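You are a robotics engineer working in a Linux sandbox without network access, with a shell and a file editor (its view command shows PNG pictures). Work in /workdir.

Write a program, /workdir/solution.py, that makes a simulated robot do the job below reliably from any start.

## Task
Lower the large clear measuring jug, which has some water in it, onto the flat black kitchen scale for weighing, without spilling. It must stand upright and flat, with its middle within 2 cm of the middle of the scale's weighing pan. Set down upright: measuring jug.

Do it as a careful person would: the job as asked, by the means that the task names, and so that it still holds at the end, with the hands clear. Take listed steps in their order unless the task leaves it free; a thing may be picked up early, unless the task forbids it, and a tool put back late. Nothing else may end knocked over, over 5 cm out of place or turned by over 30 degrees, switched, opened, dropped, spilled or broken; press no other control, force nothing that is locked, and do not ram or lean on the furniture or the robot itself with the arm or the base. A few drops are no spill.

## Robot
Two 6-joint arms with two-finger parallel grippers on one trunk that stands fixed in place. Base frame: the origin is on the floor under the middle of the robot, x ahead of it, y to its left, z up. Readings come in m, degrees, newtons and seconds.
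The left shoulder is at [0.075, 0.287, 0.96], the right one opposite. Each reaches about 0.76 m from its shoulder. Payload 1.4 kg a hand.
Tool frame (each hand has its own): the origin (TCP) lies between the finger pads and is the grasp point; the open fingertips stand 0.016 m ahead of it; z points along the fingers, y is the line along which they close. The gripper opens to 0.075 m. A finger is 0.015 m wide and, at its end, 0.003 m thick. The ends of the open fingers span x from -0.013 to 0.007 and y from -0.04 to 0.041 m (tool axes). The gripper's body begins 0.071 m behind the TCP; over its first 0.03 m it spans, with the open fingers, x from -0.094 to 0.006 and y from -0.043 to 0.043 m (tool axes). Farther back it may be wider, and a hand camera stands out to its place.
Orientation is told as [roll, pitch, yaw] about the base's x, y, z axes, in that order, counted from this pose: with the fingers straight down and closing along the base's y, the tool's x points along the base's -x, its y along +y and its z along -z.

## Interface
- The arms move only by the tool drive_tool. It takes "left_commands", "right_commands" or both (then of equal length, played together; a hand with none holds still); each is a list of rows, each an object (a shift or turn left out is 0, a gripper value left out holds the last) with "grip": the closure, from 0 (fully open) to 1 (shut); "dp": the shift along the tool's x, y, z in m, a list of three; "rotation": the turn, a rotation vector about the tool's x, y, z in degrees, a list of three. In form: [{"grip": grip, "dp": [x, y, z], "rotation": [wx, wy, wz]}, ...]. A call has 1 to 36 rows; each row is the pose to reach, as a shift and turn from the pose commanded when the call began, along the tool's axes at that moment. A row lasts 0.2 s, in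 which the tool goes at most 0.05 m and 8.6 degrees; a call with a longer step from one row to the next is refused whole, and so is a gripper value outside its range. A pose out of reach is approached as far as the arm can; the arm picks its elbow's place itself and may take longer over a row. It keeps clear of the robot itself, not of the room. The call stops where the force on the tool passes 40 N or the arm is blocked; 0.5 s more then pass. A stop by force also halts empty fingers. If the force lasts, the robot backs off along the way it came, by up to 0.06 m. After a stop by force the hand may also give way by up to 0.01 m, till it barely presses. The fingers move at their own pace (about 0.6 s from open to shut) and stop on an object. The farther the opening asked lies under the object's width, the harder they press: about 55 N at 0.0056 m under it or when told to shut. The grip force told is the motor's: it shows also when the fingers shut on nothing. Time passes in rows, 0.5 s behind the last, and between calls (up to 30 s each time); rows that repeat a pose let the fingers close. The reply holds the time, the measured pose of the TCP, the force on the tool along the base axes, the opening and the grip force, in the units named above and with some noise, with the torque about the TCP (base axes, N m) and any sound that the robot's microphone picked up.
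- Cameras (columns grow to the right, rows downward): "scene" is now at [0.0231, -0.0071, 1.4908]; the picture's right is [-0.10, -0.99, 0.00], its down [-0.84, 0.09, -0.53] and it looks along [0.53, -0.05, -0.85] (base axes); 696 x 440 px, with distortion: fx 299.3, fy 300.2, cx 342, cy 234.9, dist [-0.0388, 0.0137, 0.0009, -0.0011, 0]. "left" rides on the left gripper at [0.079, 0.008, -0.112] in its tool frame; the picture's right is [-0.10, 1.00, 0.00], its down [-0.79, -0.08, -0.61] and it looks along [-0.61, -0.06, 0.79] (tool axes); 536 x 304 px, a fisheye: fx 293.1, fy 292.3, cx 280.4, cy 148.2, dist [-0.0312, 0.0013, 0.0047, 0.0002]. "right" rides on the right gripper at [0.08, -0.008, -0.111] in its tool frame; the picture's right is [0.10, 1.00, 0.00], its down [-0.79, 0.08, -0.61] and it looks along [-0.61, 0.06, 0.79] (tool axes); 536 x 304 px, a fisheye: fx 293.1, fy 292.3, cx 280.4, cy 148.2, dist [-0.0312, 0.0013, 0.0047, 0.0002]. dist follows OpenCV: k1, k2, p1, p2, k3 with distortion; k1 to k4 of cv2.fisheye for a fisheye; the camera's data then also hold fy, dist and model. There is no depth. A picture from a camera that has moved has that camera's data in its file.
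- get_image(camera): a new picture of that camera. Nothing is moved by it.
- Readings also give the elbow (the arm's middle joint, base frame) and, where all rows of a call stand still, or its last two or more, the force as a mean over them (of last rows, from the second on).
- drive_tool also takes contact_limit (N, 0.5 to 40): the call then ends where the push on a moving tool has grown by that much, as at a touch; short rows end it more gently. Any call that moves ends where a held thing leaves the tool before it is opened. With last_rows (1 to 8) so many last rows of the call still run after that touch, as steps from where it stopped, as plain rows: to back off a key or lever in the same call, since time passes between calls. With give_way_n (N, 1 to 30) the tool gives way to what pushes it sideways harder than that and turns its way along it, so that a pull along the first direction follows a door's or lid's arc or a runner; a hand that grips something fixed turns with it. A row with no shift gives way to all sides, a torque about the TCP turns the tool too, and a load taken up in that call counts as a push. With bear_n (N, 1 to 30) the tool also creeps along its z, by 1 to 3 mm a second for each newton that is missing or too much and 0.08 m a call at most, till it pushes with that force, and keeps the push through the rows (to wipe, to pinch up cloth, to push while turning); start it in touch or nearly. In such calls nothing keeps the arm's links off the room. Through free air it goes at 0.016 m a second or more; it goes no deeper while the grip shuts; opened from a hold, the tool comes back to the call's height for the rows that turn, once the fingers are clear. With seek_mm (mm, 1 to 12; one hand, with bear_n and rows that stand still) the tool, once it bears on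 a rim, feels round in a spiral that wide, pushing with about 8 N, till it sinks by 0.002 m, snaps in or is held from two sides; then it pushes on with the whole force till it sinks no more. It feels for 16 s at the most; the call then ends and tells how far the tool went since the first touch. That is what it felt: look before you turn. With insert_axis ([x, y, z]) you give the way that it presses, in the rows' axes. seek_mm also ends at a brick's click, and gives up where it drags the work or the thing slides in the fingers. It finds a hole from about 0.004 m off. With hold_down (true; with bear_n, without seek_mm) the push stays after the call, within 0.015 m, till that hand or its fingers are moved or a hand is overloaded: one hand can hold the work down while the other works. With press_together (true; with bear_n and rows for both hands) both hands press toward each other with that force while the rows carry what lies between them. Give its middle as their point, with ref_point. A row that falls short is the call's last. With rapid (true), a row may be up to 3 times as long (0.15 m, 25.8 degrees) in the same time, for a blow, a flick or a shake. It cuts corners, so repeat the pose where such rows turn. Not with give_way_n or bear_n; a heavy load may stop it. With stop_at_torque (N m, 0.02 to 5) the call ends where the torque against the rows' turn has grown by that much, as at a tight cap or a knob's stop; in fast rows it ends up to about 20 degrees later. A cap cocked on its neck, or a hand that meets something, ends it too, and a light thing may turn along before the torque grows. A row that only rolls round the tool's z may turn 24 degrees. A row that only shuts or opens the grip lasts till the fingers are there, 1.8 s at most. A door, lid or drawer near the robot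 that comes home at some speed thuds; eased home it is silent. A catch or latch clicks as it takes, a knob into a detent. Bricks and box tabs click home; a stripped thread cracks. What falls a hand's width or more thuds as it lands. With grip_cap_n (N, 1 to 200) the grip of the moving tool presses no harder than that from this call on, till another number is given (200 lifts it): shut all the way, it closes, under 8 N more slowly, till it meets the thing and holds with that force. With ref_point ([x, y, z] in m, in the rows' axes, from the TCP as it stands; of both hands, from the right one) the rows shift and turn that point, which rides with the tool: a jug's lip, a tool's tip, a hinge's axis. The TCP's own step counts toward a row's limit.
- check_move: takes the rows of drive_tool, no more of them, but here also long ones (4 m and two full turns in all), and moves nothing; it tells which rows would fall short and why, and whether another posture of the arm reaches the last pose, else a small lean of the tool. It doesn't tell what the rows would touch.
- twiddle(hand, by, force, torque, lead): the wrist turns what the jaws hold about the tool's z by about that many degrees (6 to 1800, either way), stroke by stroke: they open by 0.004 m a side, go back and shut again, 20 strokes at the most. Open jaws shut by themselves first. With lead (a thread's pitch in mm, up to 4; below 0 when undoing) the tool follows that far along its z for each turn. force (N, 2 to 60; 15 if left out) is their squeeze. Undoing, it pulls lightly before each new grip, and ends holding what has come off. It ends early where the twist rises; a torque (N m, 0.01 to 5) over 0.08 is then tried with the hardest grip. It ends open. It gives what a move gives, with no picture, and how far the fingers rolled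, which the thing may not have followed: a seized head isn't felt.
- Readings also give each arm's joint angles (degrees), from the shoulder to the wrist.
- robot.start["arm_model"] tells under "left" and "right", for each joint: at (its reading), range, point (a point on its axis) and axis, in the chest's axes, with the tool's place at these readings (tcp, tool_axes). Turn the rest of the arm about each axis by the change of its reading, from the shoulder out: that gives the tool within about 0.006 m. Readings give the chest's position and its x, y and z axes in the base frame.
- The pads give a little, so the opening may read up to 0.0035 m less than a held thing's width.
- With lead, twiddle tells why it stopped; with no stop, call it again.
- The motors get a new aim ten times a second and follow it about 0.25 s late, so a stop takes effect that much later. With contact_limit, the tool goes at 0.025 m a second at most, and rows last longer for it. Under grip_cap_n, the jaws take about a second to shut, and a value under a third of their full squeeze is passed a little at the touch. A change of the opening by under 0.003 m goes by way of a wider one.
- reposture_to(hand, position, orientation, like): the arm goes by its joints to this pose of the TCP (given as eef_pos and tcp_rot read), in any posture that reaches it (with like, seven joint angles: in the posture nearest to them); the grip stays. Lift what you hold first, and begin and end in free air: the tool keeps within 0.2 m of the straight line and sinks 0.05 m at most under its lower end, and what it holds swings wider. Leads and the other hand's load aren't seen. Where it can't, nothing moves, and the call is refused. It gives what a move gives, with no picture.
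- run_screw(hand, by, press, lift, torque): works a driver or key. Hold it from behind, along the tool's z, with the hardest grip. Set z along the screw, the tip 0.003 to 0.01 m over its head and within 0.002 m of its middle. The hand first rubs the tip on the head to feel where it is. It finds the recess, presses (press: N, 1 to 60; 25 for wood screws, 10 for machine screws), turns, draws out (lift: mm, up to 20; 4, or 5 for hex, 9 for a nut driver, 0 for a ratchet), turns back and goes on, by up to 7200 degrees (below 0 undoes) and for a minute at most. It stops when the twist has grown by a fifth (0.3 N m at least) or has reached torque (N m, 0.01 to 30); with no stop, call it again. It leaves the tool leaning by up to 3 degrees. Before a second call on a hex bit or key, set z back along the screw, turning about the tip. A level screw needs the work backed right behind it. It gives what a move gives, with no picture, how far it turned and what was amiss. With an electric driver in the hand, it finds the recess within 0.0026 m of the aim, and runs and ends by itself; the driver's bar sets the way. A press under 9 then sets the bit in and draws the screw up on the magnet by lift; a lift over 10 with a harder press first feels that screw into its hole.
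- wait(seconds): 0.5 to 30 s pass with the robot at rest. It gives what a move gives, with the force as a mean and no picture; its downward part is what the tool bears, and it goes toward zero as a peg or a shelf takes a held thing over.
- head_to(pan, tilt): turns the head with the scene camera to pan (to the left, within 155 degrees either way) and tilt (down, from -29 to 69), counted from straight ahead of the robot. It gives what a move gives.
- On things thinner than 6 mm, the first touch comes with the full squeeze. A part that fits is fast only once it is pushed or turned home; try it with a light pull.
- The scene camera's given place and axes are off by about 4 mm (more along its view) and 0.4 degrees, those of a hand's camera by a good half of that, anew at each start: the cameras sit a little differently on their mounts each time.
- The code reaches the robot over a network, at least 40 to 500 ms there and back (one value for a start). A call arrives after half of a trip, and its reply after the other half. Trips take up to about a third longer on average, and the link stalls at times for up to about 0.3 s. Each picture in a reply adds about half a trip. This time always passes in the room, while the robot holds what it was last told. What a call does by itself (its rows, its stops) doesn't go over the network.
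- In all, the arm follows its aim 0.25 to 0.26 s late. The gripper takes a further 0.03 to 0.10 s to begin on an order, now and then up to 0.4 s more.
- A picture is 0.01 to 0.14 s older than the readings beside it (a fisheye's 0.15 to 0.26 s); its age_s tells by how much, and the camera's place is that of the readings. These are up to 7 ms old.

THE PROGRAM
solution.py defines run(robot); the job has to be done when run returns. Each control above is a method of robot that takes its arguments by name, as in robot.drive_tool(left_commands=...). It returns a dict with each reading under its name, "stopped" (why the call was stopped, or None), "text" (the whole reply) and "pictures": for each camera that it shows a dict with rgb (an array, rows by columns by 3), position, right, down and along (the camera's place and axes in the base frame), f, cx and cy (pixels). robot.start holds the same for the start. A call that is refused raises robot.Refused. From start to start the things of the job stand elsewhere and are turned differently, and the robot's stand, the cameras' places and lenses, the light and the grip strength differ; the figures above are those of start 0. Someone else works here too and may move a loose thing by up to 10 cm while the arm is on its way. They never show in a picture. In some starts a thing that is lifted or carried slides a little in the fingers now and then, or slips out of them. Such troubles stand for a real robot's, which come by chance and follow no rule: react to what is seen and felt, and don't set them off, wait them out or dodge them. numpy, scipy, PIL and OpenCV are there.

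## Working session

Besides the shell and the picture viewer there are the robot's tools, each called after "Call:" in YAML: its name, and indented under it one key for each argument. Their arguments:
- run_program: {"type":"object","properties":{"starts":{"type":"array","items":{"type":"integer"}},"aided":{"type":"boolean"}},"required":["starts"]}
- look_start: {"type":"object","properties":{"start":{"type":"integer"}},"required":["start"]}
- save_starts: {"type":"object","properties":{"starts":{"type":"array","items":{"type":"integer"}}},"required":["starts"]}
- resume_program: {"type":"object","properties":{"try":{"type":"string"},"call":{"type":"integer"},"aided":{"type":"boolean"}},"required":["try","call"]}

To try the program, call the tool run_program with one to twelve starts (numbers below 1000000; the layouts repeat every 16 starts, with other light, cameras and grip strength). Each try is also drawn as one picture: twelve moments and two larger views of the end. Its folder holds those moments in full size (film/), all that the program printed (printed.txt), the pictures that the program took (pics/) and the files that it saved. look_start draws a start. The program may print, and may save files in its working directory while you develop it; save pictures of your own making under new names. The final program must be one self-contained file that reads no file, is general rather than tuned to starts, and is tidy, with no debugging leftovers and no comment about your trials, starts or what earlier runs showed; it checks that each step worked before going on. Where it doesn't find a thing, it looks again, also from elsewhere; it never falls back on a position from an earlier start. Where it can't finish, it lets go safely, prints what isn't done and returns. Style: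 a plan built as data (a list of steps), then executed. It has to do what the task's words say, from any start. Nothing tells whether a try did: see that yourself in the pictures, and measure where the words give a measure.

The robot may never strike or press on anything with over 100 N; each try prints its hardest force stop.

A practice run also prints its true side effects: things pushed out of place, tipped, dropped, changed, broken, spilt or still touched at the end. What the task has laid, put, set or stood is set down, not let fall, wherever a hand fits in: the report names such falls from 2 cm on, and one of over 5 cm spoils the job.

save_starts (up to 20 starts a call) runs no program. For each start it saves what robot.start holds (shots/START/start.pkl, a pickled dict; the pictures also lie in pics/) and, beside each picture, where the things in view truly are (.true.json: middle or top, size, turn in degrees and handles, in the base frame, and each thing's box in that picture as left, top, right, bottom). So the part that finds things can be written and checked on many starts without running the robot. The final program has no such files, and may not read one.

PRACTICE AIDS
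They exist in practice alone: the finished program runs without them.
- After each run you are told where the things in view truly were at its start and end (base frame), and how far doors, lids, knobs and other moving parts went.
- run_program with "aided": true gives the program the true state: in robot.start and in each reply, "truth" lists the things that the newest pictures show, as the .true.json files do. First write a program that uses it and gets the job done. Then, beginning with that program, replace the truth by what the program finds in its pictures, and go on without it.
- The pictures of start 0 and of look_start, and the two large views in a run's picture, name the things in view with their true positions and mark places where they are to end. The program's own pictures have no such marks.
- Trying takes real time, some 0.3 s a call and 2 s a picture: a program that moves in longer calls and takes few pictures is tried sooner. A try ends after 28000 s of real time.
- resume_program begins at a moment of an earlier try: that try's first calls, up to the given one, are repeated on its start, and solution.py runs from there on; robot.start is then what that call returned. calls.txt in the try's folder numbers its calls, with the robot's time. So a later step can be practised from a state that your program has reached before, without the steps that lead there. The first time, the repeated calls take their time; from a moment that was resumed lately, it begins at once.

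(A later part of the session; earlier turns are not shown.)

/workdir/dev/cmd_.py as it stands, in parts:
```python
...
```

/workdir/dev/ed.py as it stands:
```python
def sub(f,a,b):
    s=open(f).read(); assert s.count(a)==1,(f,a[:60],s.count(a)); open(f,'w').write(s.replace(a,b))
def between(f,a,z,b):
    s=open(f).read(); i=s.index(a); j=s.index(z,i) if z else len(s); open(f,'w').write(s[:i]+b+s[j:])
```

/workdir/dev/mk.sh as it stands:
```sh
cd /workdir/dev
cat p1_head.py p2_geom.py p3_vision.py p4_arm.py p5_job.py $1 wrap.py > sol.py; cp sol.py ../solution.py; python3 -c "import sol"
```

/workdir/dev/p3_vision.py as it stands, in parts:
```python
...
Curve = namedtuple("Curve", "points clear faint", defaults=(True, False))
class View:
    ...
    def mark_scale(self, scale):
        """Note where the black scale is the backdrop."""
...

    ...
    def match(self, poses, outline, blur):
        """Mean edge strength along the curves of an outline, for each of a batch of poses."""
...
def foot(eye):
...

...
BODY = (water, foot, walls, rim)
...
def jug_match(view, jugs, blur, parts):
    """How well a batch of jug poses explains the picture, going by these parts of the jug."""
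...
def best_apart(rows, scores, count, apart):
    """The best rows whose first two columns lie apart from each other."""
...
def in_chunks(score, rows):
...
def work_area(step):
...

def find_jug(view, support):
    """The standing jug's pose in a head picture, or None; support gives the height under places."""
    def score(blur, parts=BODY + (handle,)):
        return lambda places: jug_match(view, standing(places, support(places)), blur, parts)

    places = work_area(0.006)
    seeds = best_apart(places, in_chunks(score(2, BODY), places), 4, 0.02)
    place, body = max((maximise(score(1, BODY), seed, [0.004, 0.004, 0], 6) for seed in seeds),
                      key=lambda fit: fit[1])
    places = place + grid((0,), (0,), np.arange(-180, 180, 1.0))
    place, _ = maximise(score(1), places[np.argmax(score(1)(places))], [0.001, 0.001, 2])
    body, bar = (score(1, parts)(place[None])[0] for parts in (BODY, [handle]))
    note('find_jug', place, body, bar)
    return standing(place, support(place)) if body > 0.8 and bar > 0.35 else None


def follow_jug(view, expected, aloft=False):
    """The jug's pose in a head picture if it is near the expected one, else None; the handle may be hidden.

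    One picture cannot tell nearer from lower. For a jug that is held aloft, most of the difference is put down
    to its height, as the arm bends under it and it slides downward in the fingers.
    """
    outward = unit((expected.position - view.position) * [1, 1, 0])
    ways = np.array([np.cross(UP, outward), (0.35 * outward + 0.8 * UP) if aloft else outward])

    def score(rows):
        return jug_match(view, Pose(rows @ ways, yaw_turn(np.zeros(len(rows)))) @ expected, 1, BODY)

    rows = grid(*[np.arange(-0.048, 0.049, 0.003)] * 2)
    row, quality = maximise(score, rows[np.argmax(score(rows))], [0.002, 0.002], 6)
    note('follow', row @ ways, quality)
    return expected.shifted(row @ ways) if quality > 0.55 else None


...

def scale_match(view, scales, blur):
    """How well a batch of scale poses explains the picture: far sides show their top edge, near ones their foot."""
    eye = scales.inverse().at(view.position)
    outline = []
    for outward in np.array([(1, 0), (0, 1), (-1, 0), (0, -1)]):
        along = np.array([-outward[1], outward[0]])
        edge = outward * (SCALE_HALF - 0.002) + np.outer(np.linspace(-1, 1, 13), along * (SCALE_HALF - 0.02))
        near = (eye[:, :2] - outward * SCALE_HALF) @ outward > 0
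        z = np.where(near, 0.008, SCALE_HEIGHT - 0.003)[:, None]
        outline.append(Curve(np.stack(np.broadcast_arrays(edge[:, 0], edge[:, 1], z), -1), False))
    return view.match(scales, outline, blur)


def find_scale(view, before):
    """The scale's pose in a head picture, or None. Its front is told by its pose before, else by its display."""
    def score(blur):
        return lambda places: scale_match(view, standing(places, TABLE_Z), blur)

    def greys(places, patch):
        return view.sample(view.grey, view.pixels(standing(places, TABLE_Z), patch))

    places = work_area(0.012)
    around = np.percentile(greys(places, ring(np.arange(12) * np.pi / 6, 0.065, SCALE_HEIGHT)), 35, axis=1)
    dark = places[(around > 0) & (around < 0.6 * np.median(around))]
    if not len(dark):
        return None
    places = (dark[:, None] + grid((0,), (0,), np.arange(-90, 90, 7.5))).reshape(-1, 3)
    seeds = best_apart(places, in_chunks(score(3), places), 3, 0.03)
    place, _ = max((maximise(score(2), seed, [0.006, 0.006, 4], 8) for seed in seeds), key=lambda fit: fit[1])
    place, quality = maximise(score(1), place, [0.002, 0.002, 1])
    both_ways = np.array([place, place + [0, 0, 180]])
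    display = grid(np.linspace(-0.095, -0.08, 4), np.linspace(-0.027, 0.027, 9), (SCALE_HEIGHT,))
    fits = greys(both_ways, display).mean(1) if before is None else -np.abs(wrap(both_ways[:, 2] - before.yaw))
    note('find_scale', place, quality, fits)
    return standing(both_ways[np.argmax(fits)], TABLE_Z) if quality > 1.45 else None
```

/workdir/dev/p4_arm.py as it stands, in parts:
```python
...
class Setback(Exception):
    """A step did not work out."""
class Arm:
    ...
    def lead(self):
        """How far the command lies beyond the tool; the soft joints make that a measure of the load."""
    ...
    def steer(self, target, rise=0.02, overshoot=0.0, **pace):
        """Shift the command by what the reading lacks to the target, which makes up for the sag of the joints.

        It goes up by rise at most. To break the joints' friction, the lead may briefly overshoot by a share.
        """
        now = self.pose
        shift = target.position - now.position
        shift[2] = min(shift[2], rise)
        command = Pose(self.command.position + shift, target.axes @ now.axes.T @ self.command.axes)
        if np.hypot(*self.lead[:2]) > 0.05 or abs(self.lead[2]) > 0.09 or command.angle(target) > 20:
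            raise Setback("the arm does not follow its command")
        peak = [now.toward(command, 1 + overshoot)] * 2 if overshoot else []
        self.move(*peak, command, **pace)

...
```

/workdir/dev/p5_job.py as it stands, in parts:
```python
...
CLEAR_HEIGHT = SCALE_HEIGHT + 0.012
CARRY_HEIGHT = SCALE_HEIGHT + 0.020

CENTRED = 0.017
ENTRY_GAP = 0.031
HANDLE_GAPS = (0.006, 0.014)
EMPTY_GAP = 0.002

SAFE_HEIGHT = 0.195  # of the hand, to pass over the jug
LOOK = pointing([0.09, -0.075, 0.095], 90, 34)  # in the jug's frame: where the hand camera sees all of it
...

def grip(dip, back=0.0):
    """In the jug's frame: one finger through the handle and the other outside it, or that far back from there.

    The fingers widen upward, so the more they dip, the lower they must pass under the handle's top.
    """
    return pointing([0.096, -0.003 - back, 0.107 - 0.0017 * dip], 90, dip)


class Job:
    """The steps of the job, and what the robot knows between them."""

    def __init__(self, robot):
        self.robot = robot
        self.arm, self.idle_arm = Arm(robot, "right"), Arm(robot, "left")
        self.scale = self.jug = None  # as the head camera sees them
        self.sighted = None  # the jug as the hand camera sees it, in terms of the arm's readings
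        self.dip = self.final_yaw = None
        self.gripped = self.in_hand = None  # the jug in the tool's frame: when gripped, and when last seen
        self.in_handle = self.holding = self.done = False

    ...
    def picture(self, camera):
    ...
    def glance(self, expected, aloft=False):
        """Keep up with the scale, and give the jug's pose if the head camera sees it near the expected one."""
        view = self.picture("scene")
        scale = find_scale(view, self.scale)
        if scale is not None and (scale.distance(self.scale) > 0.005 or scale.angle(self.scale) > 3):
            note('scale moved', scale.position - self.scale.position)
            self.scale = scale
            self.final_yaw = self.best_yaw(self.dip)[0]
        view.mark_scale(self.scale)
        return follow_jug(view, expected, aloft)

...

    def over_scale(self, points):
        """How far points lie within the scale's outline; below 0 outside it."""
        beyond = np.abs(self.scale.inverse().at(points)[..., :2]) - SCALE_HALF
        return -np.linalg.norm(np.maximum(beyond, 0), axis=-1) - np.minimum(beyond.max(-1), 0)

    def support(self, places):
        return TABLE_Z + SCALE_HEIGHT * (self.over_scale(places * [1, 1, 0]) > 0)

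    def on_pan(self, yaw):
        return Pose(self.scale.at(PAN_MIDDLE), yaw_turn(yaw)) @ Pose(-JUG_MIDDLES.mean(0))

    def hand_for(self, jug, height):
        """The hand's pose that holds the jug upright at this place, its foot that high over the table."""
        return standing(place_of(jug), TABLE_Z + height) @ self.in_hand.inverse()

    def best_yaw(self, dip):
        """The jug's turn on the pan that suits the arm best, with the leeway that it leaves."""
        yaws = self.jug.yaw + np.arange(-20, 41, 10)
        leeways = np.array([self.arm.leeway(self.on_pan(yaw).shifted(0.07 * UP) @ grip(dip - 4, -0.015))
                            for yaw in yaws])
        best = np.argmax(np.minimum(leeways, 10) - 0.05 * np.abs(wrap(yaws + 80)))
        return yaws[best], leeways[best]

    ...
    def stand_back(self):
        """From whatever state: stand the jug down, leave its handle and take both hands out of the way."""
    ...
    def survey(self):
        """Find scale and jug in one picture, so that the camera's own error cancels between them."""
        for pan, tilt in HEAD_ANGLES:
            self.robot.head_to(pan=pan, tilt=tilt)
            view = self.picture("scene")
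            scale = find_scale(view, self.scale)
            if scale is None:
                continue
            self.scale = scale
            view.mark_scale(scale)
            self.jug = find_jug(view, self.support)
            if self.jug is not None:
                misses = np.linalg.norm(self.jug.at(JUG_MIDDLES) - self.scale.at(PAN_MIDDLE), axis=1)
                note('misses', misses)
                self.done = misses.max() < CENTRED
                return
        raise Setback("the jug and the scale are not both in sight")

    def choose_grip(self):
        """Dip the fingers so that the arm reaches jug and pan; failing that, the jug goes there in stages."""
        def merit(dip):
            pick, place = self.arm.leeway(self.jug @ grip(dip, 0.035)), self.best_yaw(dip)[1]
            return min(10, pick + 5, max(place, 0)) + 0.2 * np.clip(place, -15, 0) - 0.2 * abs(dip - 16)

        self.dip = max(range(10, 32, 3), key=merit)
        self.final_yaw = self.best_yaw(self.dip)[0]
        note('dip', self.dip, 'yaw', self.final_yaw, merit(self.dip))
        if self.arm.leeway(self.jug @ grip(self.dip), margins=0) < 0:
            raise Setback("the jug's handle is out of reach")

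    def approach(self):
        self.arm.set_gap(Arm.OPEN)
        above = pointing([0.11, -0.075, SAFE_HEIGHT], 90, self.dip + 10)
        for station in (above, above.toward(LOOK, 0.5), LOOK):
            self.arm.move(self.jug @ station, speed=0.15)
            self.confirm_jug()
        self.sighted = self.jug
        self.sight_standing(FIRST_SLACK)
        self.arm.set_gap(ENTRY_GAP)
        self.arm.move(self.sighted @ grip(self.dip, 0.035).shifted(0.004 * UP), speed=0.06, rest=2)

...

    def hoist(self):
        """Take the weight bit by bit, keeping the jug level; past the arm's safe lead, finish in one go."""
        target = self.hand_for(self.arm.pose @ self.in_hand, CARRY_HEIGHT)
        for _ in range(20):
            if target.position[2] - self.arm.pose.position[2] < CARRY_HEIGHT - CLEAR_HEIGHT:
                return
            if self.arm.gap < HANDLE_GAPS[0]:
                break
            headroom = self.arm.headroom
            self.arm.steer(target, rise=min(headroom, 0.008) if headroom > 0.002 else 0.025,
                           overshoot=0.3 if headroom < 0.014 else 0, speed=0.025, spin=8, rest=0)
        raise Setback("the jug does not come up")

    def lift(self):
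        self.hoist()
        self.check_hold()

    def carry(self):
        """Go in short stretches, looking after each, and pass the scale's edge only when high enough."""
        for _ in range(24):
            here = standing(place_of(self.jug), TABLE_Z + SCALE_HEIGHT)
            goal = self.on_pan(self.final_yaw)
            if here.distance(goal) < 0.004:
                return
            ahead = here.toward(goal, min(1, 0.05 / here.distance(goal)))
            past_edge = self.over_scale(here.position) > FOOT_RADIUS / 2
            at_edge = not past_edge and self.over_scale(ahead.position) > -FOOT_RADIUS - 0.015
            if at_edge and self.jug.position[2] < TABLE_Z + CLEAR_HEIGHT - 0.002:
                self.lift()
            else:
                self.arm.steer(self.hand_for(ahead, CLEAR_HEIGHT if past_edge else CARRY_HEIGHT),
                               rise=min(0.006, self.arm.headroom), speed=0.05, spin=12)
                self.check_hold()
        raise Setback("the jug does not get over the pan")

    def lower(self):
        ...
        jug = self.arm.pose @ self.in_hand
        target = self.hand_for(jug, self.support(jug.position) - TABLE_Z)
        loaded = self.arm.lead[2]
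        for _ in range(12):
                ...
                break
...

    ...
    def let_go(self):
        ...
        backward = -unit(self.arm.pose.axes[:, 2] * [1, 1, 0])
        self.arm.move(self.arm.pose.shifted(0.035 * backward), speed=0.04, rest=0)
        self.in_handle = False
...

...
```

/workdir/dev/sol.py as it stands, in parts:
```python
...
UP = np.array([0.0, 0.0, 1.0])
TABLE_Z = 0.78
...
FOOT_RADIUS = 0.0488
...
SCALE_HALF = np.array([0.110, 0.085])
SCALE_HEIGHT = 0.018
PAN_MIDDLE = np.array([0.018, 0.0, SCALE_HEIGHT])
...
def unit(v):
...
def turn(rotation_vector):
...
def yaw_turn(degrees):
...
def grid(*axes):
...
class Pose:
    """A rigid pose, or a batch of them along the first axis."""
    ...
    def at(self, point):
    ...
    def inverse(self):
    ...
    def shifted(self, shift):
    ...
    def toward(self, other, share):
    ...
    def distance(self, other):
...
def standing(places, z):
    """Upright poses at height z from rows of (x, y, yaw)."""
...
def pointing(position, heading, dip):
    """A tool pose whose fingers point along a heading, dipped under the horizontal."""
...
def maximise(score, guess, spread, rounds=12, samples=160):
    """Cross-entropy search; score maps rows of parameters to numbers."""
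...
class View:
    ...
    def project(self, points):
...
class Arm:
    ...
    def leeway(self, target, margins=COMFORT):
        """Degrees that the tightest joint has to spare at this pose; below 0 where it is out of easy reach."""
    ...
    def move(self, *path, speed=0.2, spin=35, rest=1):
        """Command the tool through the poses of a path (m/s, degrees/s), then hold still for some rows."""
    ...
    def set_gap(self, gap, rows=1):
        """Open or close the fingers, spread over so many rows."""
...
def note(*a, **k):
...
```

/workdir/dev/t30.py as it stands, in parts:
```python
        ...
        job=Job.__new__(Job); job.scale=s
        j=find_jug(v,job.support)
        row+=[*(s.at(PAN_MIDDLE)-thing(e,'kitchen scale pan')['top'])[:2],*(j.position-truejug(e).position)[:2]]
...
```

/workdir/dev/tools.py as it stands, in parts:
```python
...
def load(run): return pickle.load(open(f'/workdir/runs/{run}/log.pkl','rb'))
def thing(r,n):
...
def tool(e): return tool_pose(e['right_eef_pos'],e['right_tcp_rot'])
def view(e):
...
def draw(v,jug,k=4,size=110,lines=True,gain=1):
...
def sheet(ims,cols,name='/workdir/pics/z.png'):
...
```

View /workdir/pics/z.png

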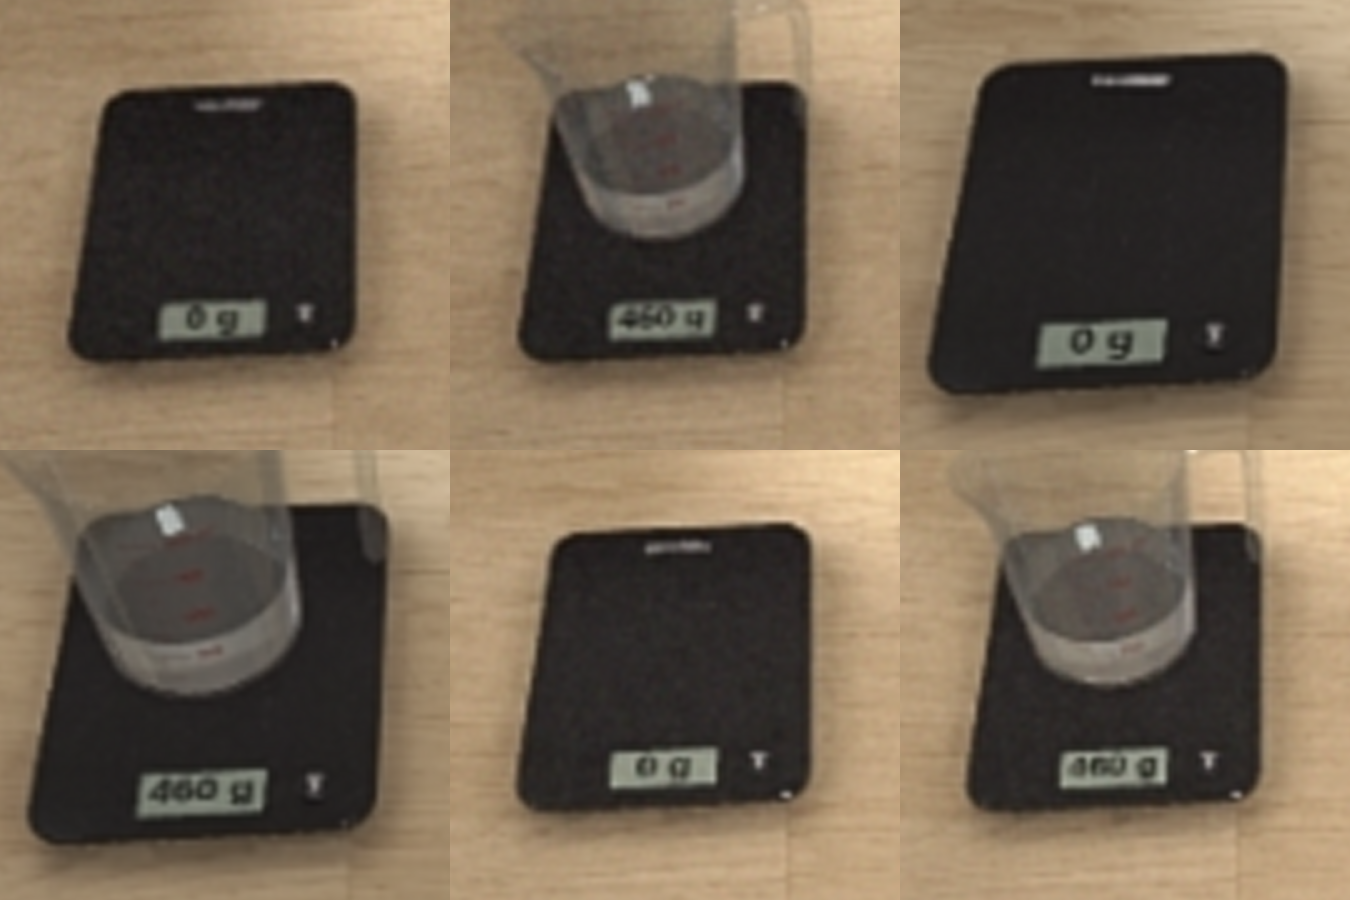

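```bash
cd /workdir/dev; mkdir -p bak19; cp p[1-5]_*.py bak19/; python3 - <<'E'
from ed import *
between('p3_vision.py','def scale_match','def find_scale','''def scale_match(view, scales, blur):
    """How well a batch of scale poses explains the picture: far sides show their top edge, near ones their foot.

    The farthest side counts least, as the jug may stand in front of it.
    """
    eye = scales.inverse().at(view.position)
    strengths, weights = [], []
    for outward in np.array([(1, 0), (0, 1), (-1, 0), (0, -1)]):
        along = np.array([-outward[1], outward[0]])
        edge = outward * (SCALE_HALF - (0.005, 0.0035)) + np.outer(np.linspace(-1, 1, 13), along * (SCALE_HALF - 0.02))
        facing = unit(eye[:, :2] - outward * SCALE_HALF) @ outward
        z = np.where(facing > 0, 0.008, SCALE_HEIGHT - 0.003)[:, None]
        side = Curve(np.stack(np.broadcast_arrays(edge[:, 0], edge[:, 1], z), -1), clear=False)
        strengths.append(view.match(scales, [side], blur))
        weights.append(1 + np.clip(facing, -0.75, 0.3))
    return np.average(strengths, axis=0, weights=weights)


''')
between('p3_vision.py','def find_jug','def follow_jug','''def find_jug(view, resting):
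    """The jug's pose in a head picture, or None; resting gives the poses in which it rests at given places."""
    def score(blur, parts=BODY + (handle,)):
        return lambda places: jug_match(view, resting(places), blur, parts)

    places = work_area(0.006)
    seeds = best_apart(places, in_chunks(score(2, BODY), places), 6, 0.01)
    place, body = max((maximise(score(1, BODY), seed, [0.003, 0.003, 0], 6) for seed in seeds),
                      key=lambda fit: fit[1])
    places = place + grid((0,), (0,), np.arange(-180, 180, 1.0))
    place, _ = maximise(score(1), places[np.argmax(score(1)(places))], [0.001, 0.001, 2])
    body, bar = (score(1, parts)(place[None])[0] for parts in (BODY, [handle]))
    note('find_jug', place, body, bar)
    return resting(place) if body > 0.8 and bar > 0.35 else None


''')
between('p5_job.py','    def over_scale','    def on_pan','''    def over_scale(self, points):
        """How far points lie within the scale's outline; below 0 outside it."""
        beyond = np.abs(self.scale.inverse().at(points)[..., :2]) - SCALE_HALF
        return -np.linalg.norm(np.maximum(beyond, 0), axis=-1) - np.minimum(beyond.max(-1), 0)

    def off_scale(self, points):
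        """The level direction in which points get away from the scale soonest."""
        return unit(np.stack([self.over_scale(points) - self.over_scale(points + step) for step in 1e-4 * np.eye(3)], -1))

    def resting(self, places):
        """How the jug rests at rows of (x, y, yaw): on the table, on the scale, or aslant on the scale's edge."""
        feet = places * [1, 1, 0]
        depth = self.over_scale(feet)
        slope = SCALE_HEIGHT / (FOOT_RADIUS + np.abs(depth)) * ((-FOOT_RADIUS < depth) & (depth <= 0))
        upright = standing(places, TABLE_Z + SCALE_HEIGHT * (depth > 0) + FOOT_RADIUS * slope)
        lean = turn(np.cross(UP, self.off_scale(feet)) * np.degrees(np.arcsin(slope))[..., None])
        return Pose(upright.position, lean @ upright.axes)

''')
sub('p5_job.py','find_jug(view, self.support)','find_jug(view, self.resting)')
sub('p5_job.py','self.support(jug.position) - TABLE_Z','SCALE_HEIGHT * (self.over_scale(jug.position) > 0)')
E
sh mk.sh; sed -i 's/job.support/job.resting/' t30.py; python3 t30.py
cat > t32.py <<'E'
from tools import *
import time
def truelean(e):
    j=thing(e,'measuring jug'); 
    R=turn([j['tilt'],0,0])@yaw_turn(j['yaw']); return Pose(np.array(j['centre'])-R@[0.0135,0,0.0722],R)
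L=load('019_start0'); ims=[]
for i,e in enumerate(L):
    if e['call']=='get_image' and L[i-1]['call']=='head_to':
        t=time.time(); v=view(e); s=find_scale(v,Pose([0,0,0])); v.mark_scale(s)
        job=Job.__new__(Job); job.scale=s
        j=find_jug(v,job.resting); T=truelean(e)
        print(e['n'],(j.position-T.position)*1000,(s.at(PAN_MIDDLE)-thing(e,'kitchen scale pan')['top'])*1000,j.tilt,T.tilt,j.yaw,T.yaw,time.time()-t)
        ims.append(draw(v,j))
sheet(ims[:6],3)
E
python3 t32.py
```

```text
019_start11 [ 7.1 -2.1  7.  -5.2  7.8 -1.7  6.5 -1.4] [-0.1 -3.1] [-1.3  0.3]
019_start12 [4.  4.7 3.9 5.  4.1 4.8 4.8 5.9] [-0.1  0.3] [0.6 1.1]
019_start14 [-2.3 -7.8 -3.1 -5.1 -2.2 -7.7 -4.  -7.2] [-0.8  2.7] [-1.8  0.4]
019_start15 [2.8 1.7 3.1 1.7 2.9 1.9 2.6 3.3] [ 0.3 -0. ] [-0.3  1.5]
019_start2 [ 1.6 -9.8  1.  -8.6  1.9 -9.8  0.4 -8.8] [-0.5  1.2] [-1.5  1. ]
019_start3 [ 5.4 -6.9  5.3 -5.4  5.8 -6.9  4.5 -5.4] [-0.1  1.6] [-1.3  1.6]
019_start5 [6.  5.2 4.8 7.6 6.1 5.2 4.8 5.7] [-1.3  2.4] [-1.3  0.4]
019_start6 [-0.5  6.   1.5  6.7 -0.4  6.2 -0.7  6.9] [2.  0.7] [-0.3  0.7]
019_start7 [ 0.5 -4.7 -0.3 -1.3  1.1 -4.6 -0.7 -2.9] [-0.8  3.4] [-1.8  1.7]
019_start8 [8.  4.8 9.4 2.2 8.  4.8 8.6 6.4] [ 1.4 -2.6] [0.6 1.5]
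[ 3.2436 -0.8945  3.2471 -0.2453  3.5117 -0.7793  2.6896  0.236 ]
   # find_scale [0.5806 0.1275 0.1892] 2.539 [  -0.1892 -179.8108]
   # find_jug [  0.4727  -0.1322 -89.9946] 1.668 1.826
4 [ 0.6993 -2.6723  0.2   ] [ 0.6481 -2.4478  0.    ] 0.0 0.0 -89.99462444683851 -89.99999999999999 0.6955094337463379
   # find_scale [ 0.5809  0.1256 -0.6418] 2.056 [  -0.6418 -179.3582]
   # find_jug [  0.545    0.0135 -51.2208] 1.337 1.385
47 [ 0.7161 -0.7978  0.5345] [ 0.9408 -4.5691  0.    ] 13.643941310277633 13.000000000000025 -50.41406895111578 -49.265909909265666 0.6521682739257812
   # find_scale [ 0.5807  0.1267 -0.3709] 2.107 [  -0.3709 -179.6291]
   # find_jug [  0.5506   0.0206 -49.2956] 1.346 1.319
58 [ 0.5953 -0.8125  0.6619] [ 0.7212 -3.3774  0.    ] 14.864257657499497 15.000000000000043 -48.327573825780334 -47.01067369038877 0.6583805084228516
   # find_scale [0.5807 0.1272 0.0018] 2.136 [  -0.0018 -179.9982]
   # find_jug [  0.5566   0.02   -45.6648] 1.355 1.285
78 [-0.6605 -0.5854  0.1483] [ 0.7185 -2.7594  0.    ] 14.673580242594912 14.0 -44.714892210249694 -43.137251433263685 0.6549913883209229
   # find_scale [ 0.5806  0.127  -0.2053] 2.167 [  -0.2053 -179.7947]
   # find_jug [  0.5634   0.0179 -41.6495] 1.32 1.276
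98 [ 0.7298 -0.9562 -0.0072] [ 0.6083 -3.0184  0.    ] 14.279611249057176 14.0 -40.759243059973585 -39.15161221588306 0.6585068702697754
   # find_scale [ 0.581   0.1262 -0.7219] 2.158 [  -0.7219 -179.2781]
   # find_jug [  0.5648   0.015  -38.5482] 1.306 1.329
119 [-0.4419 -1.3889 -0.2335] [ 0.9581 -4.0339  0.    ] 13.843818532693799 14.0 -37.73316565021394 -36.17316155424534 0.660372257232666
   # find_scale [ 0.5809  0.1259 -0.8676] 2.138 [  -0.8676 -179.1324]
   # find_jug [  0.5673   0.0131 -37.0079] 1.298 1.261
139 [ 0.3179 -0.6395  1.0482] [ 0.9105 -4.3397  0.    ] 13.558400736719374 13.000000000000025 -36.23997948174381 -34.30420371634914 0.6664507389068604
```

View /workdir/pics/z.png

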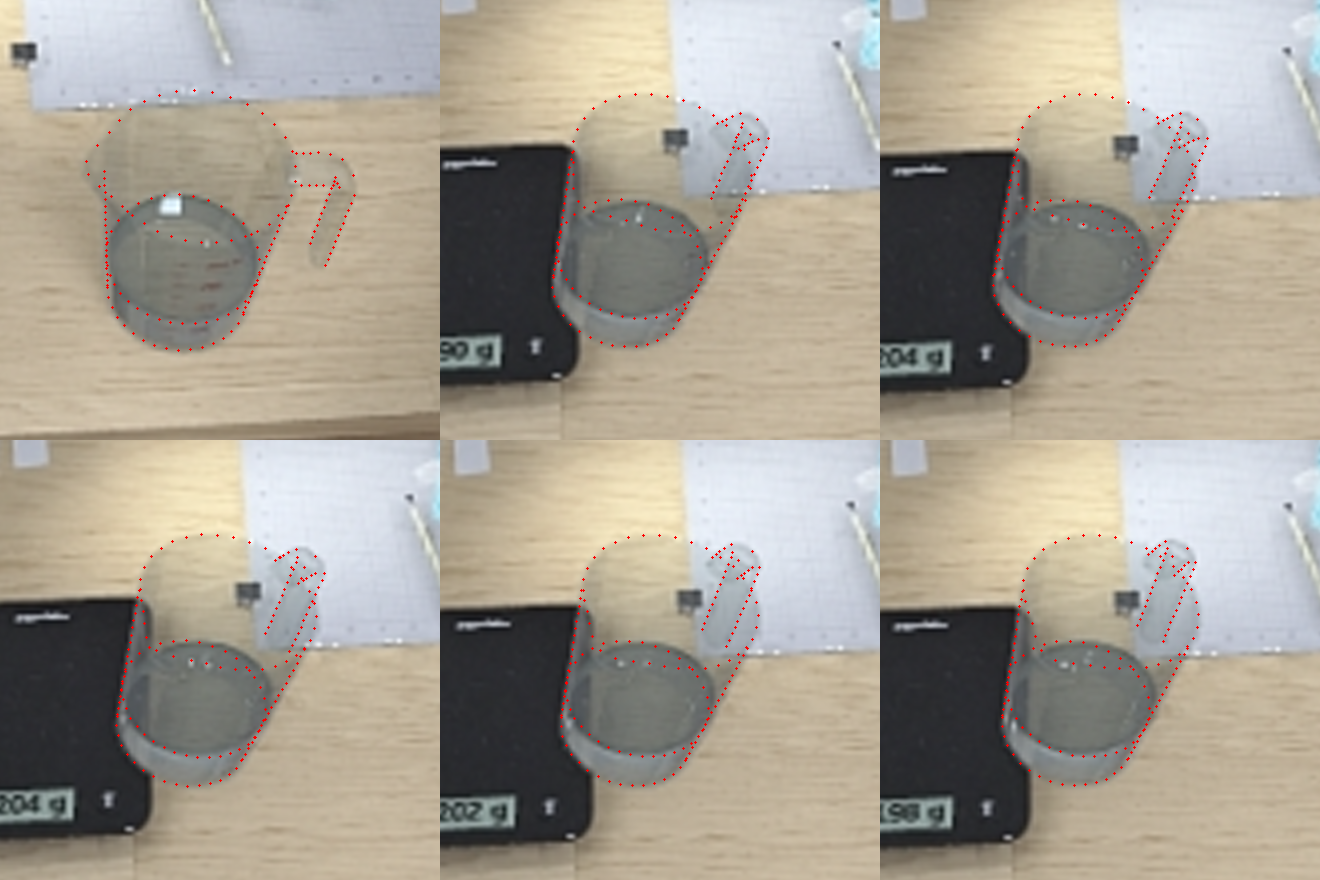

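```bash
cd /workdir/dev; cat > x_profile.py <<'E'

def run(robot):
    job = Job(robot); a = job.arm
    job.stand_back()
    best = None
    cam = np.array([0.03, 0, 1.5])
    for x, y, z, heading, dip, roll in grid((0.3, 0.36), (-0.15, -0.05), (1.2, 1.28), (40, 60), (0, 15), (-60, -45, 45, 60)):
        p = pointing([x, y, z], heading, dip) @ Pose([0, 0, 0], turn([0, 0, roll]))
        ray = p.at([0, 0, -0.04]) - cam
        s = abs(unit(ray) @ p.axes[:, 1]) - 0.3 * np.linalg.norm(ray)
        if (best is None or s > best[0]) and a.leeway(p, margins=8) > 0: best = (s, p, ray)
    print(best[0], best[1].position, best[2])
    a.set_gap(0.0)
    a.move(best[1])
    r = best[2]
    robot.head_to(pan=float(np.degrees(np.arctan2(r[1], r[0]))), tilt=float(np.degrees(np.arctan2(-r[2], np.hypot(*r[:2])))))
    job.picture('scene')
E
sh mk.sh x_profile.py
```

```text
(no output)
```

Call:
run_program:
  starts: [0]
  aided: true

```text
start 0: the program ran to its end; ended at 12 s after 6 calls; force stops 0; side effects: none; picture: runs/020_start0/film.png
truly, at the start (base frame, m): measuring jug middle [0.472, -0.143, 0.852], turned -90.0 degrees; kitchen scale pan top [0.598, 0.13, 0.798], turned -90.0 degrees; kitchen scale tare button middle [0.494, 0.075, 0.799], slid to -0.0 (shut 0.0, open 0.002); kitchen scale middle [0.58, 0.13, 0.789], turned -90.0 degrees
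truly, at the end (base frame, m): measuring jug middle [0.472, -0.143, 0.852], turned -90.0 degrees; kitchen scale pan top [0.598, 0.13, 0.798], turned -90.0 degrees
truly, parts that move: kitchen scale tare button slides from 0 (shut) to 2 (open) mm: -0 at the start, -0 to -0 on the way, -0 at the end
0.8823005094003199 [ 0.3  -0.05  1.28] [ 0.25   -0.0846 -0.22  ]
```

```bash
cd /workdir/dev; sh mk.sh; cat > t33.py <<'E'
from tools import *
L=load('020_start0'); e=[e for e in L if e['call']=='get_image'][-1]; v=view(e); T=tool(e)
k=4
zs=np.arange(-200,40,1/k)/1000; xs=np.arange(-110,130,1/k)/1000
P=grid(xs,(0,),zs); uv=v.project(T.at(P)).reshape(len(xs),len(zs),2)
im=cv2.remap(v.rgb,uv.astype('f4'),None,cv2.INTER_CUBIC); im=(255*(im.clip(0,255)/255)**0.6).astype('u1')
px=lambda x,z:(int((z+200)*k),int((x+110)*k))
for x in range(-100,130,10):
    for z in range(-200,40,10): cv2.circle(im,px(x,z),3 if x==0 and z==0 else 1,(255,255,0),-1)
cv2.polylines(im,[np.array([px(7,-58),px(7,16),px(-7,16),px(-60,-58)])],False,(255,0,0)); cv2.circle(im,px(80,-111),5,(255,0,0))
print((T.inverse().at(v.position)))
full=np.zeros((im.shape[0],696,3),'u1'); full[:440]=v.rgb
sheet([np.hstack([im,full])],1)
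E
python3 t33.py
```

```text
[ 0.0015  0.3345 -0.1107]
```

View /workdir/pics/z.png

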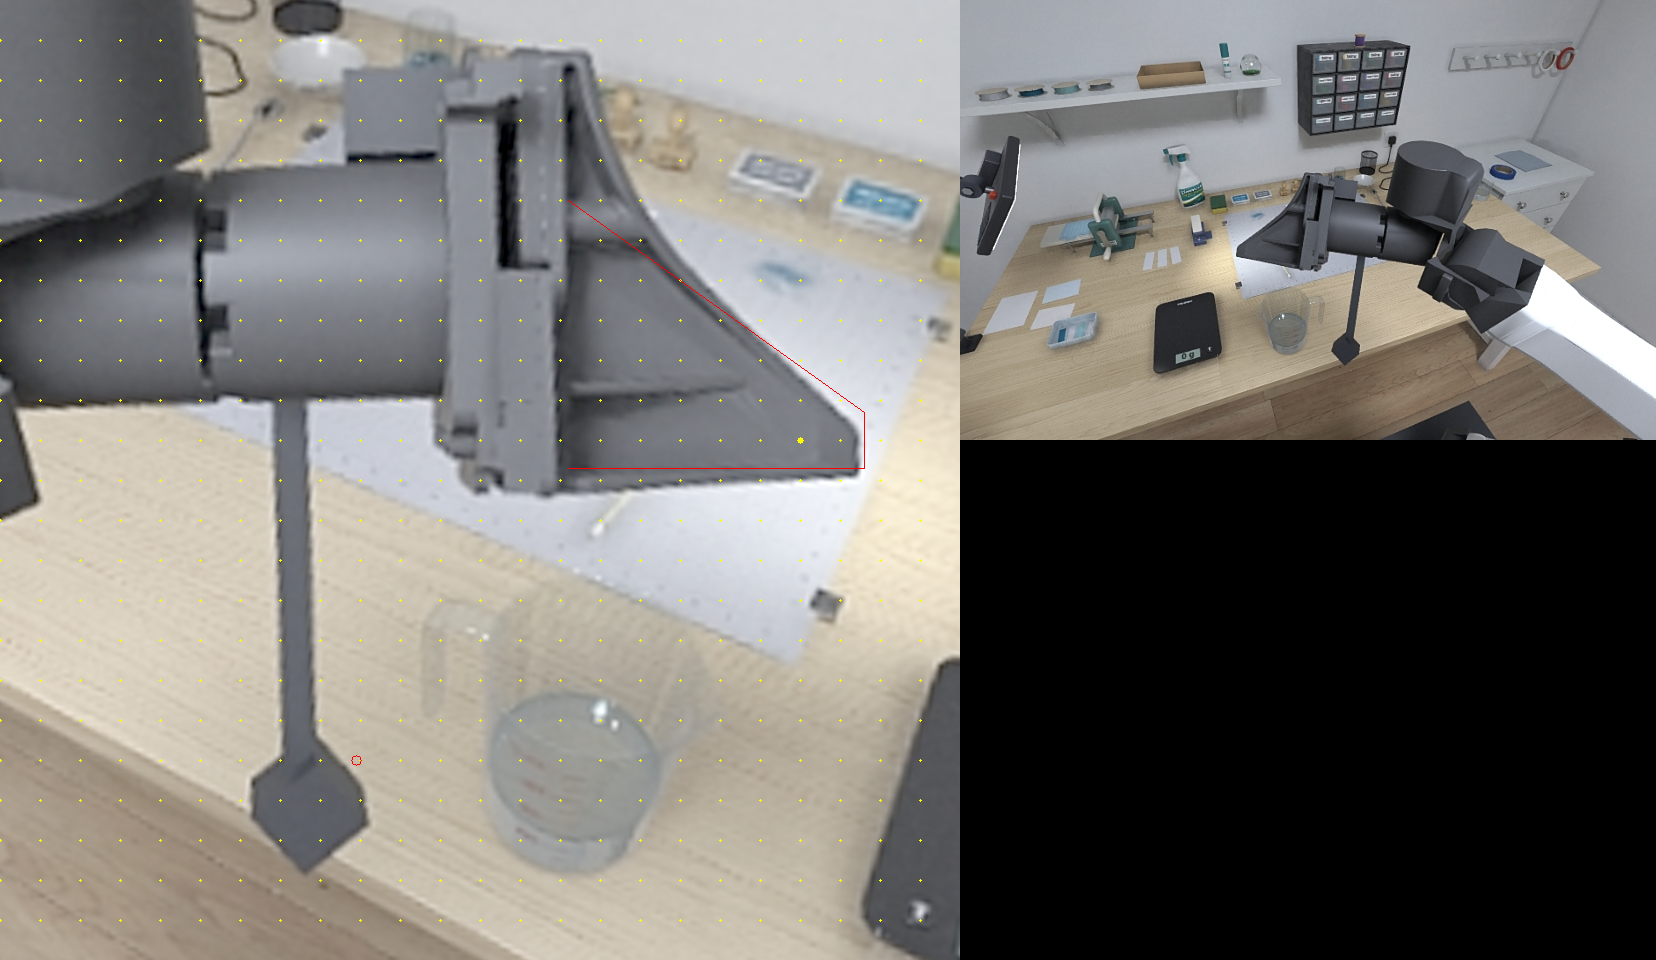

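```bash
cd /workdir/dev; python3 - <<'E'
from ed import *
f='p5_job.py'
between(f,'def grip(dip','class Job','''class Grip(namedtuple("Grip", "dip short")):
    """One finger through the handle and the other outside it: dipped by so many degrees, so far short of right in."""

    def pose(self, back=0.0):
        """The hand in the jug's frame, that far back on its way in.

        The fingers widen upward, so the more they dip and the deeper they go, the lower they pass the handle's top.
        """
        height = 0.107 - 0.0017 * self.dip + self.short * np.tan(np.radians(38 + self.dip)) + ENTRY_SLOPE * back
        return pointing([0.096, -0.003 - self.short - back, height], 90, self.dip)


GRIPS = [Grip(*row) for row in grid(range(10, 32, 3), (0, 0.003, 0.006, 0.008))]


''')
sub(f,"ENTRY_GAP = 0.031\n","ENTRY_GAP = 0.031\nENTRY_SLOPE = 0.2\n")
sub(f,"SAFE_HEIGHT = 0.195","CAMERA_CORNER = np.array([0.103, -0.008, -0.122])  # in the tool's frame: the hand's lowest point\nSAFE_HEIGHT = 0.195")
sub(f,"self.dip = self.final_yaw = None","self.grip = self.final_yaw = None")
sub(f,"            self.final_yaw = self.best_yaw(self.dip)[0]","            self.final_yaw = self.best_yaw(self.grip.dip)[0]")
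sub(f,"np.arange(-20, 41, 10)","np.arange(-30, 41, 10)")
sub(f,"""        leeways = np.array([self.arm.leeway(self.on_pan(yaw).shifted(0.07 * UP) @ grip(dip - 4, -0.015))
                            for yaw in yaws])
""","""        loaded = Grip(dip - 4, 0).pose().shifted([0, 0.015, 0.07])
        leeways = np.array([self.arm.leeway(self.on_pan(yaw) @ loaded) for yaw in yaws])
""")
between(f,'    def choose_grip','    def approach','''    def choose_grip(self):
        """Take a grip that reaches the jug with the camera off the table, and the pan too, or else nearly."""
        placings = {dip: self.best_yaw(dip) for dip in {grip.dip for grip in GRIPS}}

        def merit(grip):
            pick, place = self.arm.leeway(self.jug @ grip.pose(0.035)), placings[grip.dip][1]
            reach = min(10, pick + 5, max(place, 0)) + 0.2 * np.clip(place, -15, 0)
            clearance = (self.jug @ grip.pose()).at(CAMERA_CORNER)[2] - TABLE_Z
            return reach + 1500 * min(clearance - 0.011, 0) - 500 * grip.short - 0.2 * abs(grip.dip - 16)

        self.grip = max(GRIPS, key=merit)
        self.final_yaw = placings[self.grip.dip][0]
        note('dip', self.grip.dip, 'yaw', self.final_yaw, merit(self.grip), self.grip.short * 1000)
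        if self.arm.leeway(self.jug @ self.grip.pose(), margins=0) < 0:
            raise Setback("the jug's handle is out of reach")

''')
s=open(f).read()
s=s.replace('self.dip + 10','self.grip.dip + 10').replace('grip(self.dip, 0.035).shifted(0.004 * UP)','self.grip.pose(0.035)').replace('grip(self.dip, ','self.grip.pose(').replace('grip(self.dip)','self.grip.pose()')
open(f,'w').write(s)
between(f,'    def hoist','    def lift','''    def hoist(self):
        """Take the weight bit by bit, righting the jug as it rises; past the arm's safe lead, finish in one go."""
        start = self.arm.pose
        level = self.hand_for(start @ self.in_hand, SCALE_HEIGHT)
        for _ in range(24):
            lack = level.position[2] - self.arm.pose.position[2]
            if SCALE_HEIGHT - lack > CLEAR_HEIGHT:
                return
            if self.arm.gap < HANDLE_GAPS[0]:
                break
            target = level.toward(start, np.clip((lack - 0.008) / max(level.distance(start), 0.01), 0, 1))
            target.position[2] = level.position[2] + CARRY_HEIGHT - SCALE_HEIGHT
            headroom = self.arm.headroom
            self.arm.steer(target, rise=min(headroom, 0.008) if headroom > 0.002 else 0.025,
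                           overshoot=0.3 if headroom < 0.014 else 0, speed=0.025, spin=8, rest=0)
        raise Setback("the jug does not come up")

''')
sub(f,"self.arm.pose.shifted(0.035 * backward)","self.arm.pose.shifted(0.035 * (backward + ENTRY_SLOPE * UP))")
sub('p4_arm.py',"abs(self.lead[2]) > 0.09","not -0.035 < self.lead[2] < 0.09")
E
grep -n "self.dip\|grip(" p5_job.py; sh mk.sh; cat ../runs/019_start0/calls.txt | sed -n 38,50p | cut -c1-150
```

```text
36:        height = 0.107 - 0.0017 * self.dip + self.short * np.tan(np.radians(38 + self.dip)) + ENTRY_SLOPE * back
37:        return pointing([0.096, -0.003 - self.short - back, height], 90, self.dip)
168:    def choose_grip(self):
38 51.2 s drive_tool
39 51.4 s get_image
40 54.9 s drive_tool
41 56.0 s drive_tool
42 57.7 s drive_tool
43 59.0 s drive_tool
44 60.4 s drive_tool
45 63.1 s drive_tool
46 64.3 s head_to
47 64.5 s get_image
48 66.9 s drive_tool
49 70.4 s drive_tool
50 70.7 s get_image
```

Call:
resume_program:
  try: "019_start0"
  call: 45
  aided: true

```text
start 0: the program ran to its end; ended at 139 s after 56 calls; force stops 0; side effects: none; picture: runs/021_start0/film.png
truly, at the start (base frame, m): measuring jug middle [0.472, -0.143, 0.852], turned -90.0 degrees; kitchen scale pan top [0.598, 0.13, 0.798], turned -90.0 degrees; kitchen scale tare button middle [0.494, 0.075, 0.799], slid to -0.0 (shut 0.0, open 0.002); kitchen scale middle [0.58, 0.13, 0.789], turned -90.0 degrees
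truly, at the end (base frame, m): measuring jug middle [0.612, 0.129, 0.87], turned -76.0 degrees; kitchen scale pan top [0.598, 0.13, 0.798], turned -90.0 degrees
truly, parts that move: kitchen scale tare button slides from 0 (shut) to 2 (open) mm: -0 at the start, -0 to -0 on the way, -0 at the end; card front turns from 0 (shut) to 172 (open) degrees: -0 at the start, -0 to -0 on the way, -0 at the end; ribbon bow turns from -9 (shut) to 60 (open) degrees: -4.5 at the start, -4.5 to -4.5 on the way, -4.5 at the end; ribbon bow turns from -9 (shut) to 60 (open) degrees: -4.5 at the start, -4.5 to -4.5 on the way, -4.5 at the end; ribbon bow turns from -4 (shut) to 60 (open) degrees: 0 at the start, 0 to 0 on the way, 0 at the end; tweezer grip turns from 0 (shut) to 4 (open) degrees: -0 at the start, -0 to -0 on the way, -0 at the end; punch lever turns from 0 (shut) to 16 (open) degrees: -0 at the start, -0 to -0 on the way, -0 at the end
Done: the jug stands on the middle of the scale's pan.
```

```bash
cd /workdir/dev; python3 tr.py 021_start0 0 110 | cut -c1-140
```

```text
  # == clear the head camera's view
  # == find the scale and the jug
  # find_jug [  0.545   0.014 -51.387] 1.33 1.34
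  # misses 125 131
  # == choose the grip
  # dip 31.0 yaw -80.59 3.95 6.0
  # == bring the hand up to the handle
3 343 -449 1026 d55 |off 0 -1 0 , 0 0 0 |g 74.8 |jug 553 -12 859 -50 13 
4 552 -162 955 d32 |off 4 0 -5 , 0 0 0 |g 74.8 |jug 553 -12 859 -50 13 
  # follow 0 0 0 1.33
6 548 -142 912 d28 |off 1 -1 -9 , 0 0 0 |g 74.8 |jug 553 -12 859 -50 13 
  # follow 0 0 0 1.33
8 543 -122 864 d24 |off 0 -1 -8 , 0 0 0 |g 74.8 |jug 553 -12 859 -50 13 
  # follow 0 0 0 1.34
  # sight 3 -1 12 -3 2 2 0.27667493 1.16 0.69
11 543 -122 864 d24 |off 0 -1 -8 , 0 0 0 |g 31.3 |jug 553 -12 859 -50 13 
12 574 -99 839 d24 |off 2 1 -5 , 0 0 0 |g 31.3 |jug 553 -12 859 -50 13 
  # == put a finger through the handle
  # sight -5 -2 -2 0 0 -2 0.24591693 0.66 0.62
  # entry miss -2 -6 1
14 594 -81 839 d23 |off 3 -1 -7 , -1 0 0 |g 31.3 |jug 553 -12 859 -50 13 
15 606 -78 839 d23 |off 1 2 -10 , -1 1 0 |g 31.0 |jug 556 -13 859 -46 13 
16 608 -78 840 d23 |off -3 6 -14 , -1 1 1 |g 31.0 |jug 557 -14 859 -44 13 
17 609 -78 839 d23 |off -8 10 -18 , -1 2 2 |g 31.0 |jug 558 -14 859 -44 13 
  # sight -2 -4 2 -1 0 0 0.2222139 0.45 0.32
  # sight -3 -4 3 -2 0 -1 0.26268524 0.4 0.36
  # grip miss 1 -2 3
  # == pinch the handle
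20 605 -72 838 d23 |off -4 3 -16 , -1 1 1 |g 10.7 |jug 554 -12 859 -42 13 
21 604 -73 838 d23 |off -3 4 -17 , -2 1 1 |g 9.9 |jug 554 -12 860 -42 12 
  # follow 0 -1 0 1.24
  # == lift the jug
23 606 -68 847 d26 |off -5 5 -17 , -4 1 1 |g 9.9 |jug 555 -6 864 -42 8 
24 605 -56 857 d29 |off -5 -2 -19 , -4 1 0 |g 9.9 |jug 555 8 869 -43 3 
25 606 -51 865 d32 |off -6 -9 -19 , -5 2 0 |g 9.9 |jug 555 13 872 -43 1 
26 604 -54 867 d33 |off -4 -14 -13 , -4 2 0 |g 9.6 |jug 554 13 873 -44 3 
27 602 -58 869 d34 |off -1 -14 -7 , -3 1 -1 |g 9.6 |jug 551 11 874 -44 4 
28 602 -62 869 d34 |off 2 -10 0 , -2 0 -1 |g 9.6 |jug 551 6 874 -44 4 
29 602 -62 870 d34 |off 6 -7 8 , -1 -1 -1 |g 9.6 |jug 551 6 874 -44 4 
30 602 -62 870 d34 |off 9 -3 16 , 0 -3 -1 |g 9.6 |jug 551 6 874 -44 4 
31 602 -62 870 d34 |off 12 0 24 , 1 -4 -1 |g 9.6 |jug 551 6 874 -44 4 
32 602 -60 871 d34 |off 16 2 31 , 2 -5 -1 |g 9.6 |jug 552 6 874 -45 4 
33 604 -62 872 d34 |off 17 5 38 , 3 -6 -1 |g 9.6 |jug 555 6 874 -45 4 
34 604 -62 873 d34 |off 18 8 45 , 4 -6 0 |g 9.6 |jug 555 6 874 -45 4 
35 608 -58 884 d32 |off 14 8 42 , 4 -5 0 |g 9.6 |jug 559 9 886 -45 3 
  # follow -1 3 -3 1.09
  # held 548 16 815 tilt 0.7 err -3 -3 2
  # == carry the jug over the pan
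37 609 -27 894 d33 |off 18 13 34 , 5 -5 0 |g 9.6 |jug 573 46 895 -56 5 
  # follow -1 1 -2 1.28
  # held 564 53 824 tilt 2.3 err -3 -3 1
39 612 8 881 d33 |off 20 15 38 , 6 -6 -1 |g 9.6 |jug 588 86 881 -67 4 
  # follow -1 0 -3 1.1
  # held 581 94 810 tilt 1.7 err -3 -2 2
41 618 43 888 d31 |off 16 11 28 , 5 -5 -1 |g 9.6 |jug 609 125 880 -77 4 
  # follow -4 -1 -9 0.83
  # held 600 134 813 tilt 1.4 err -8 -3 6
  # == lower the jug onto the pan
43 620 44 882 d32 |off 17 10 27 , 5 -4 -1 |g 9.6 |jug 609 127 874 -77 4 
44 622 44 881 d32 |off 15 9 19 , 4 -4 0 |g 9.6 |jug 611 128 874 -77 4 
45 623 45 879 d31 |off 12 7 14 , 3 -3 -1 |g 9.6 |jug 612 129 873 -77 3 
46 623 46 878 d32 |off 9 5 6 , 2 -2 0 |g 9.6 |jug 612 129 873 -77 3 
47 624 45 877 d32 |off 6 3 -1 , 1 -1 0 |g 9.6 |jug 612 129 873 -77 3 
48 623 47 876 d31 |off 2 -3 -2 , 0 0 0 |g 9.6 |jug 613 129 872 -77 2 
  # == let go of the handle
49 623 46 876 d31 |off 2 -2 -3 , 0 0 0 |g 15.7 |jug 612 129 870 -76 0 
50 623 46 876 d31 |off 2 -2 -3 , 0 0 0 |g 30.7 |jug 612 129 870 -76 0 
51 587 37 876 d32 |off 3 0 7 , 1 -1 -1 |g 30.7 |jug 612 129 870 -76 0 
52 557 30 892 d40 |off 4 1 12 , 1 -1 0 |g 30.7 |jug 612 129 870 -76 0 
  # == take the hands clear
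53 528 -39 975 d41 |off 0 -3 0 , -1 0 0 |g 30.7 |jug 612 129 870 -76 0 
54 340 -452 1030 d55 |off 0 2 0 , 0 0 0 |g 30.7 |jug 612 129 870 -76 0 
  # == check that the jug stands on the middle of the pan
  # find_jug [  0.609   0.14  -75.856] 1.12 1.2
  # misses 16 13
```

```bash
cd /workdir/dev; python3 - <<'E'
from ed import *
f='p5_job.py'
sub(f,"height = 0.107 - 0.0017 * self.dip + self.short * np.tan(np.radians(38 + self.dip)) + ENTRY_SLOPE * back",
      "height = 0.119 - (0.0235 - self.short) * np.tan(np.radians(FINGER_FLARE + self.dip)) + ENTRY_SLOPE * back")
sub(f,"CAMERA_CORNER = ","FINGER_FLARE = 42  # degrees between a finger's upper and lower edge\nCAMERA_CORNER = ")
sub(f,"            goal = self.on_pan(self.final_yaw)\n","            goal = self.on_pan(self.final_yaw) @ Pose(-LANDING_SHIFT)\n")
sub(f,"CENTRED = 0.017\n","LANDING_SHIFT = np.array([0, 0.004, 0])  # in the jug's frame: the arm straightens as the load comes off\nCENTRED = 0.016\n")
E
sh mk.sh
```

```text
(no output)
```

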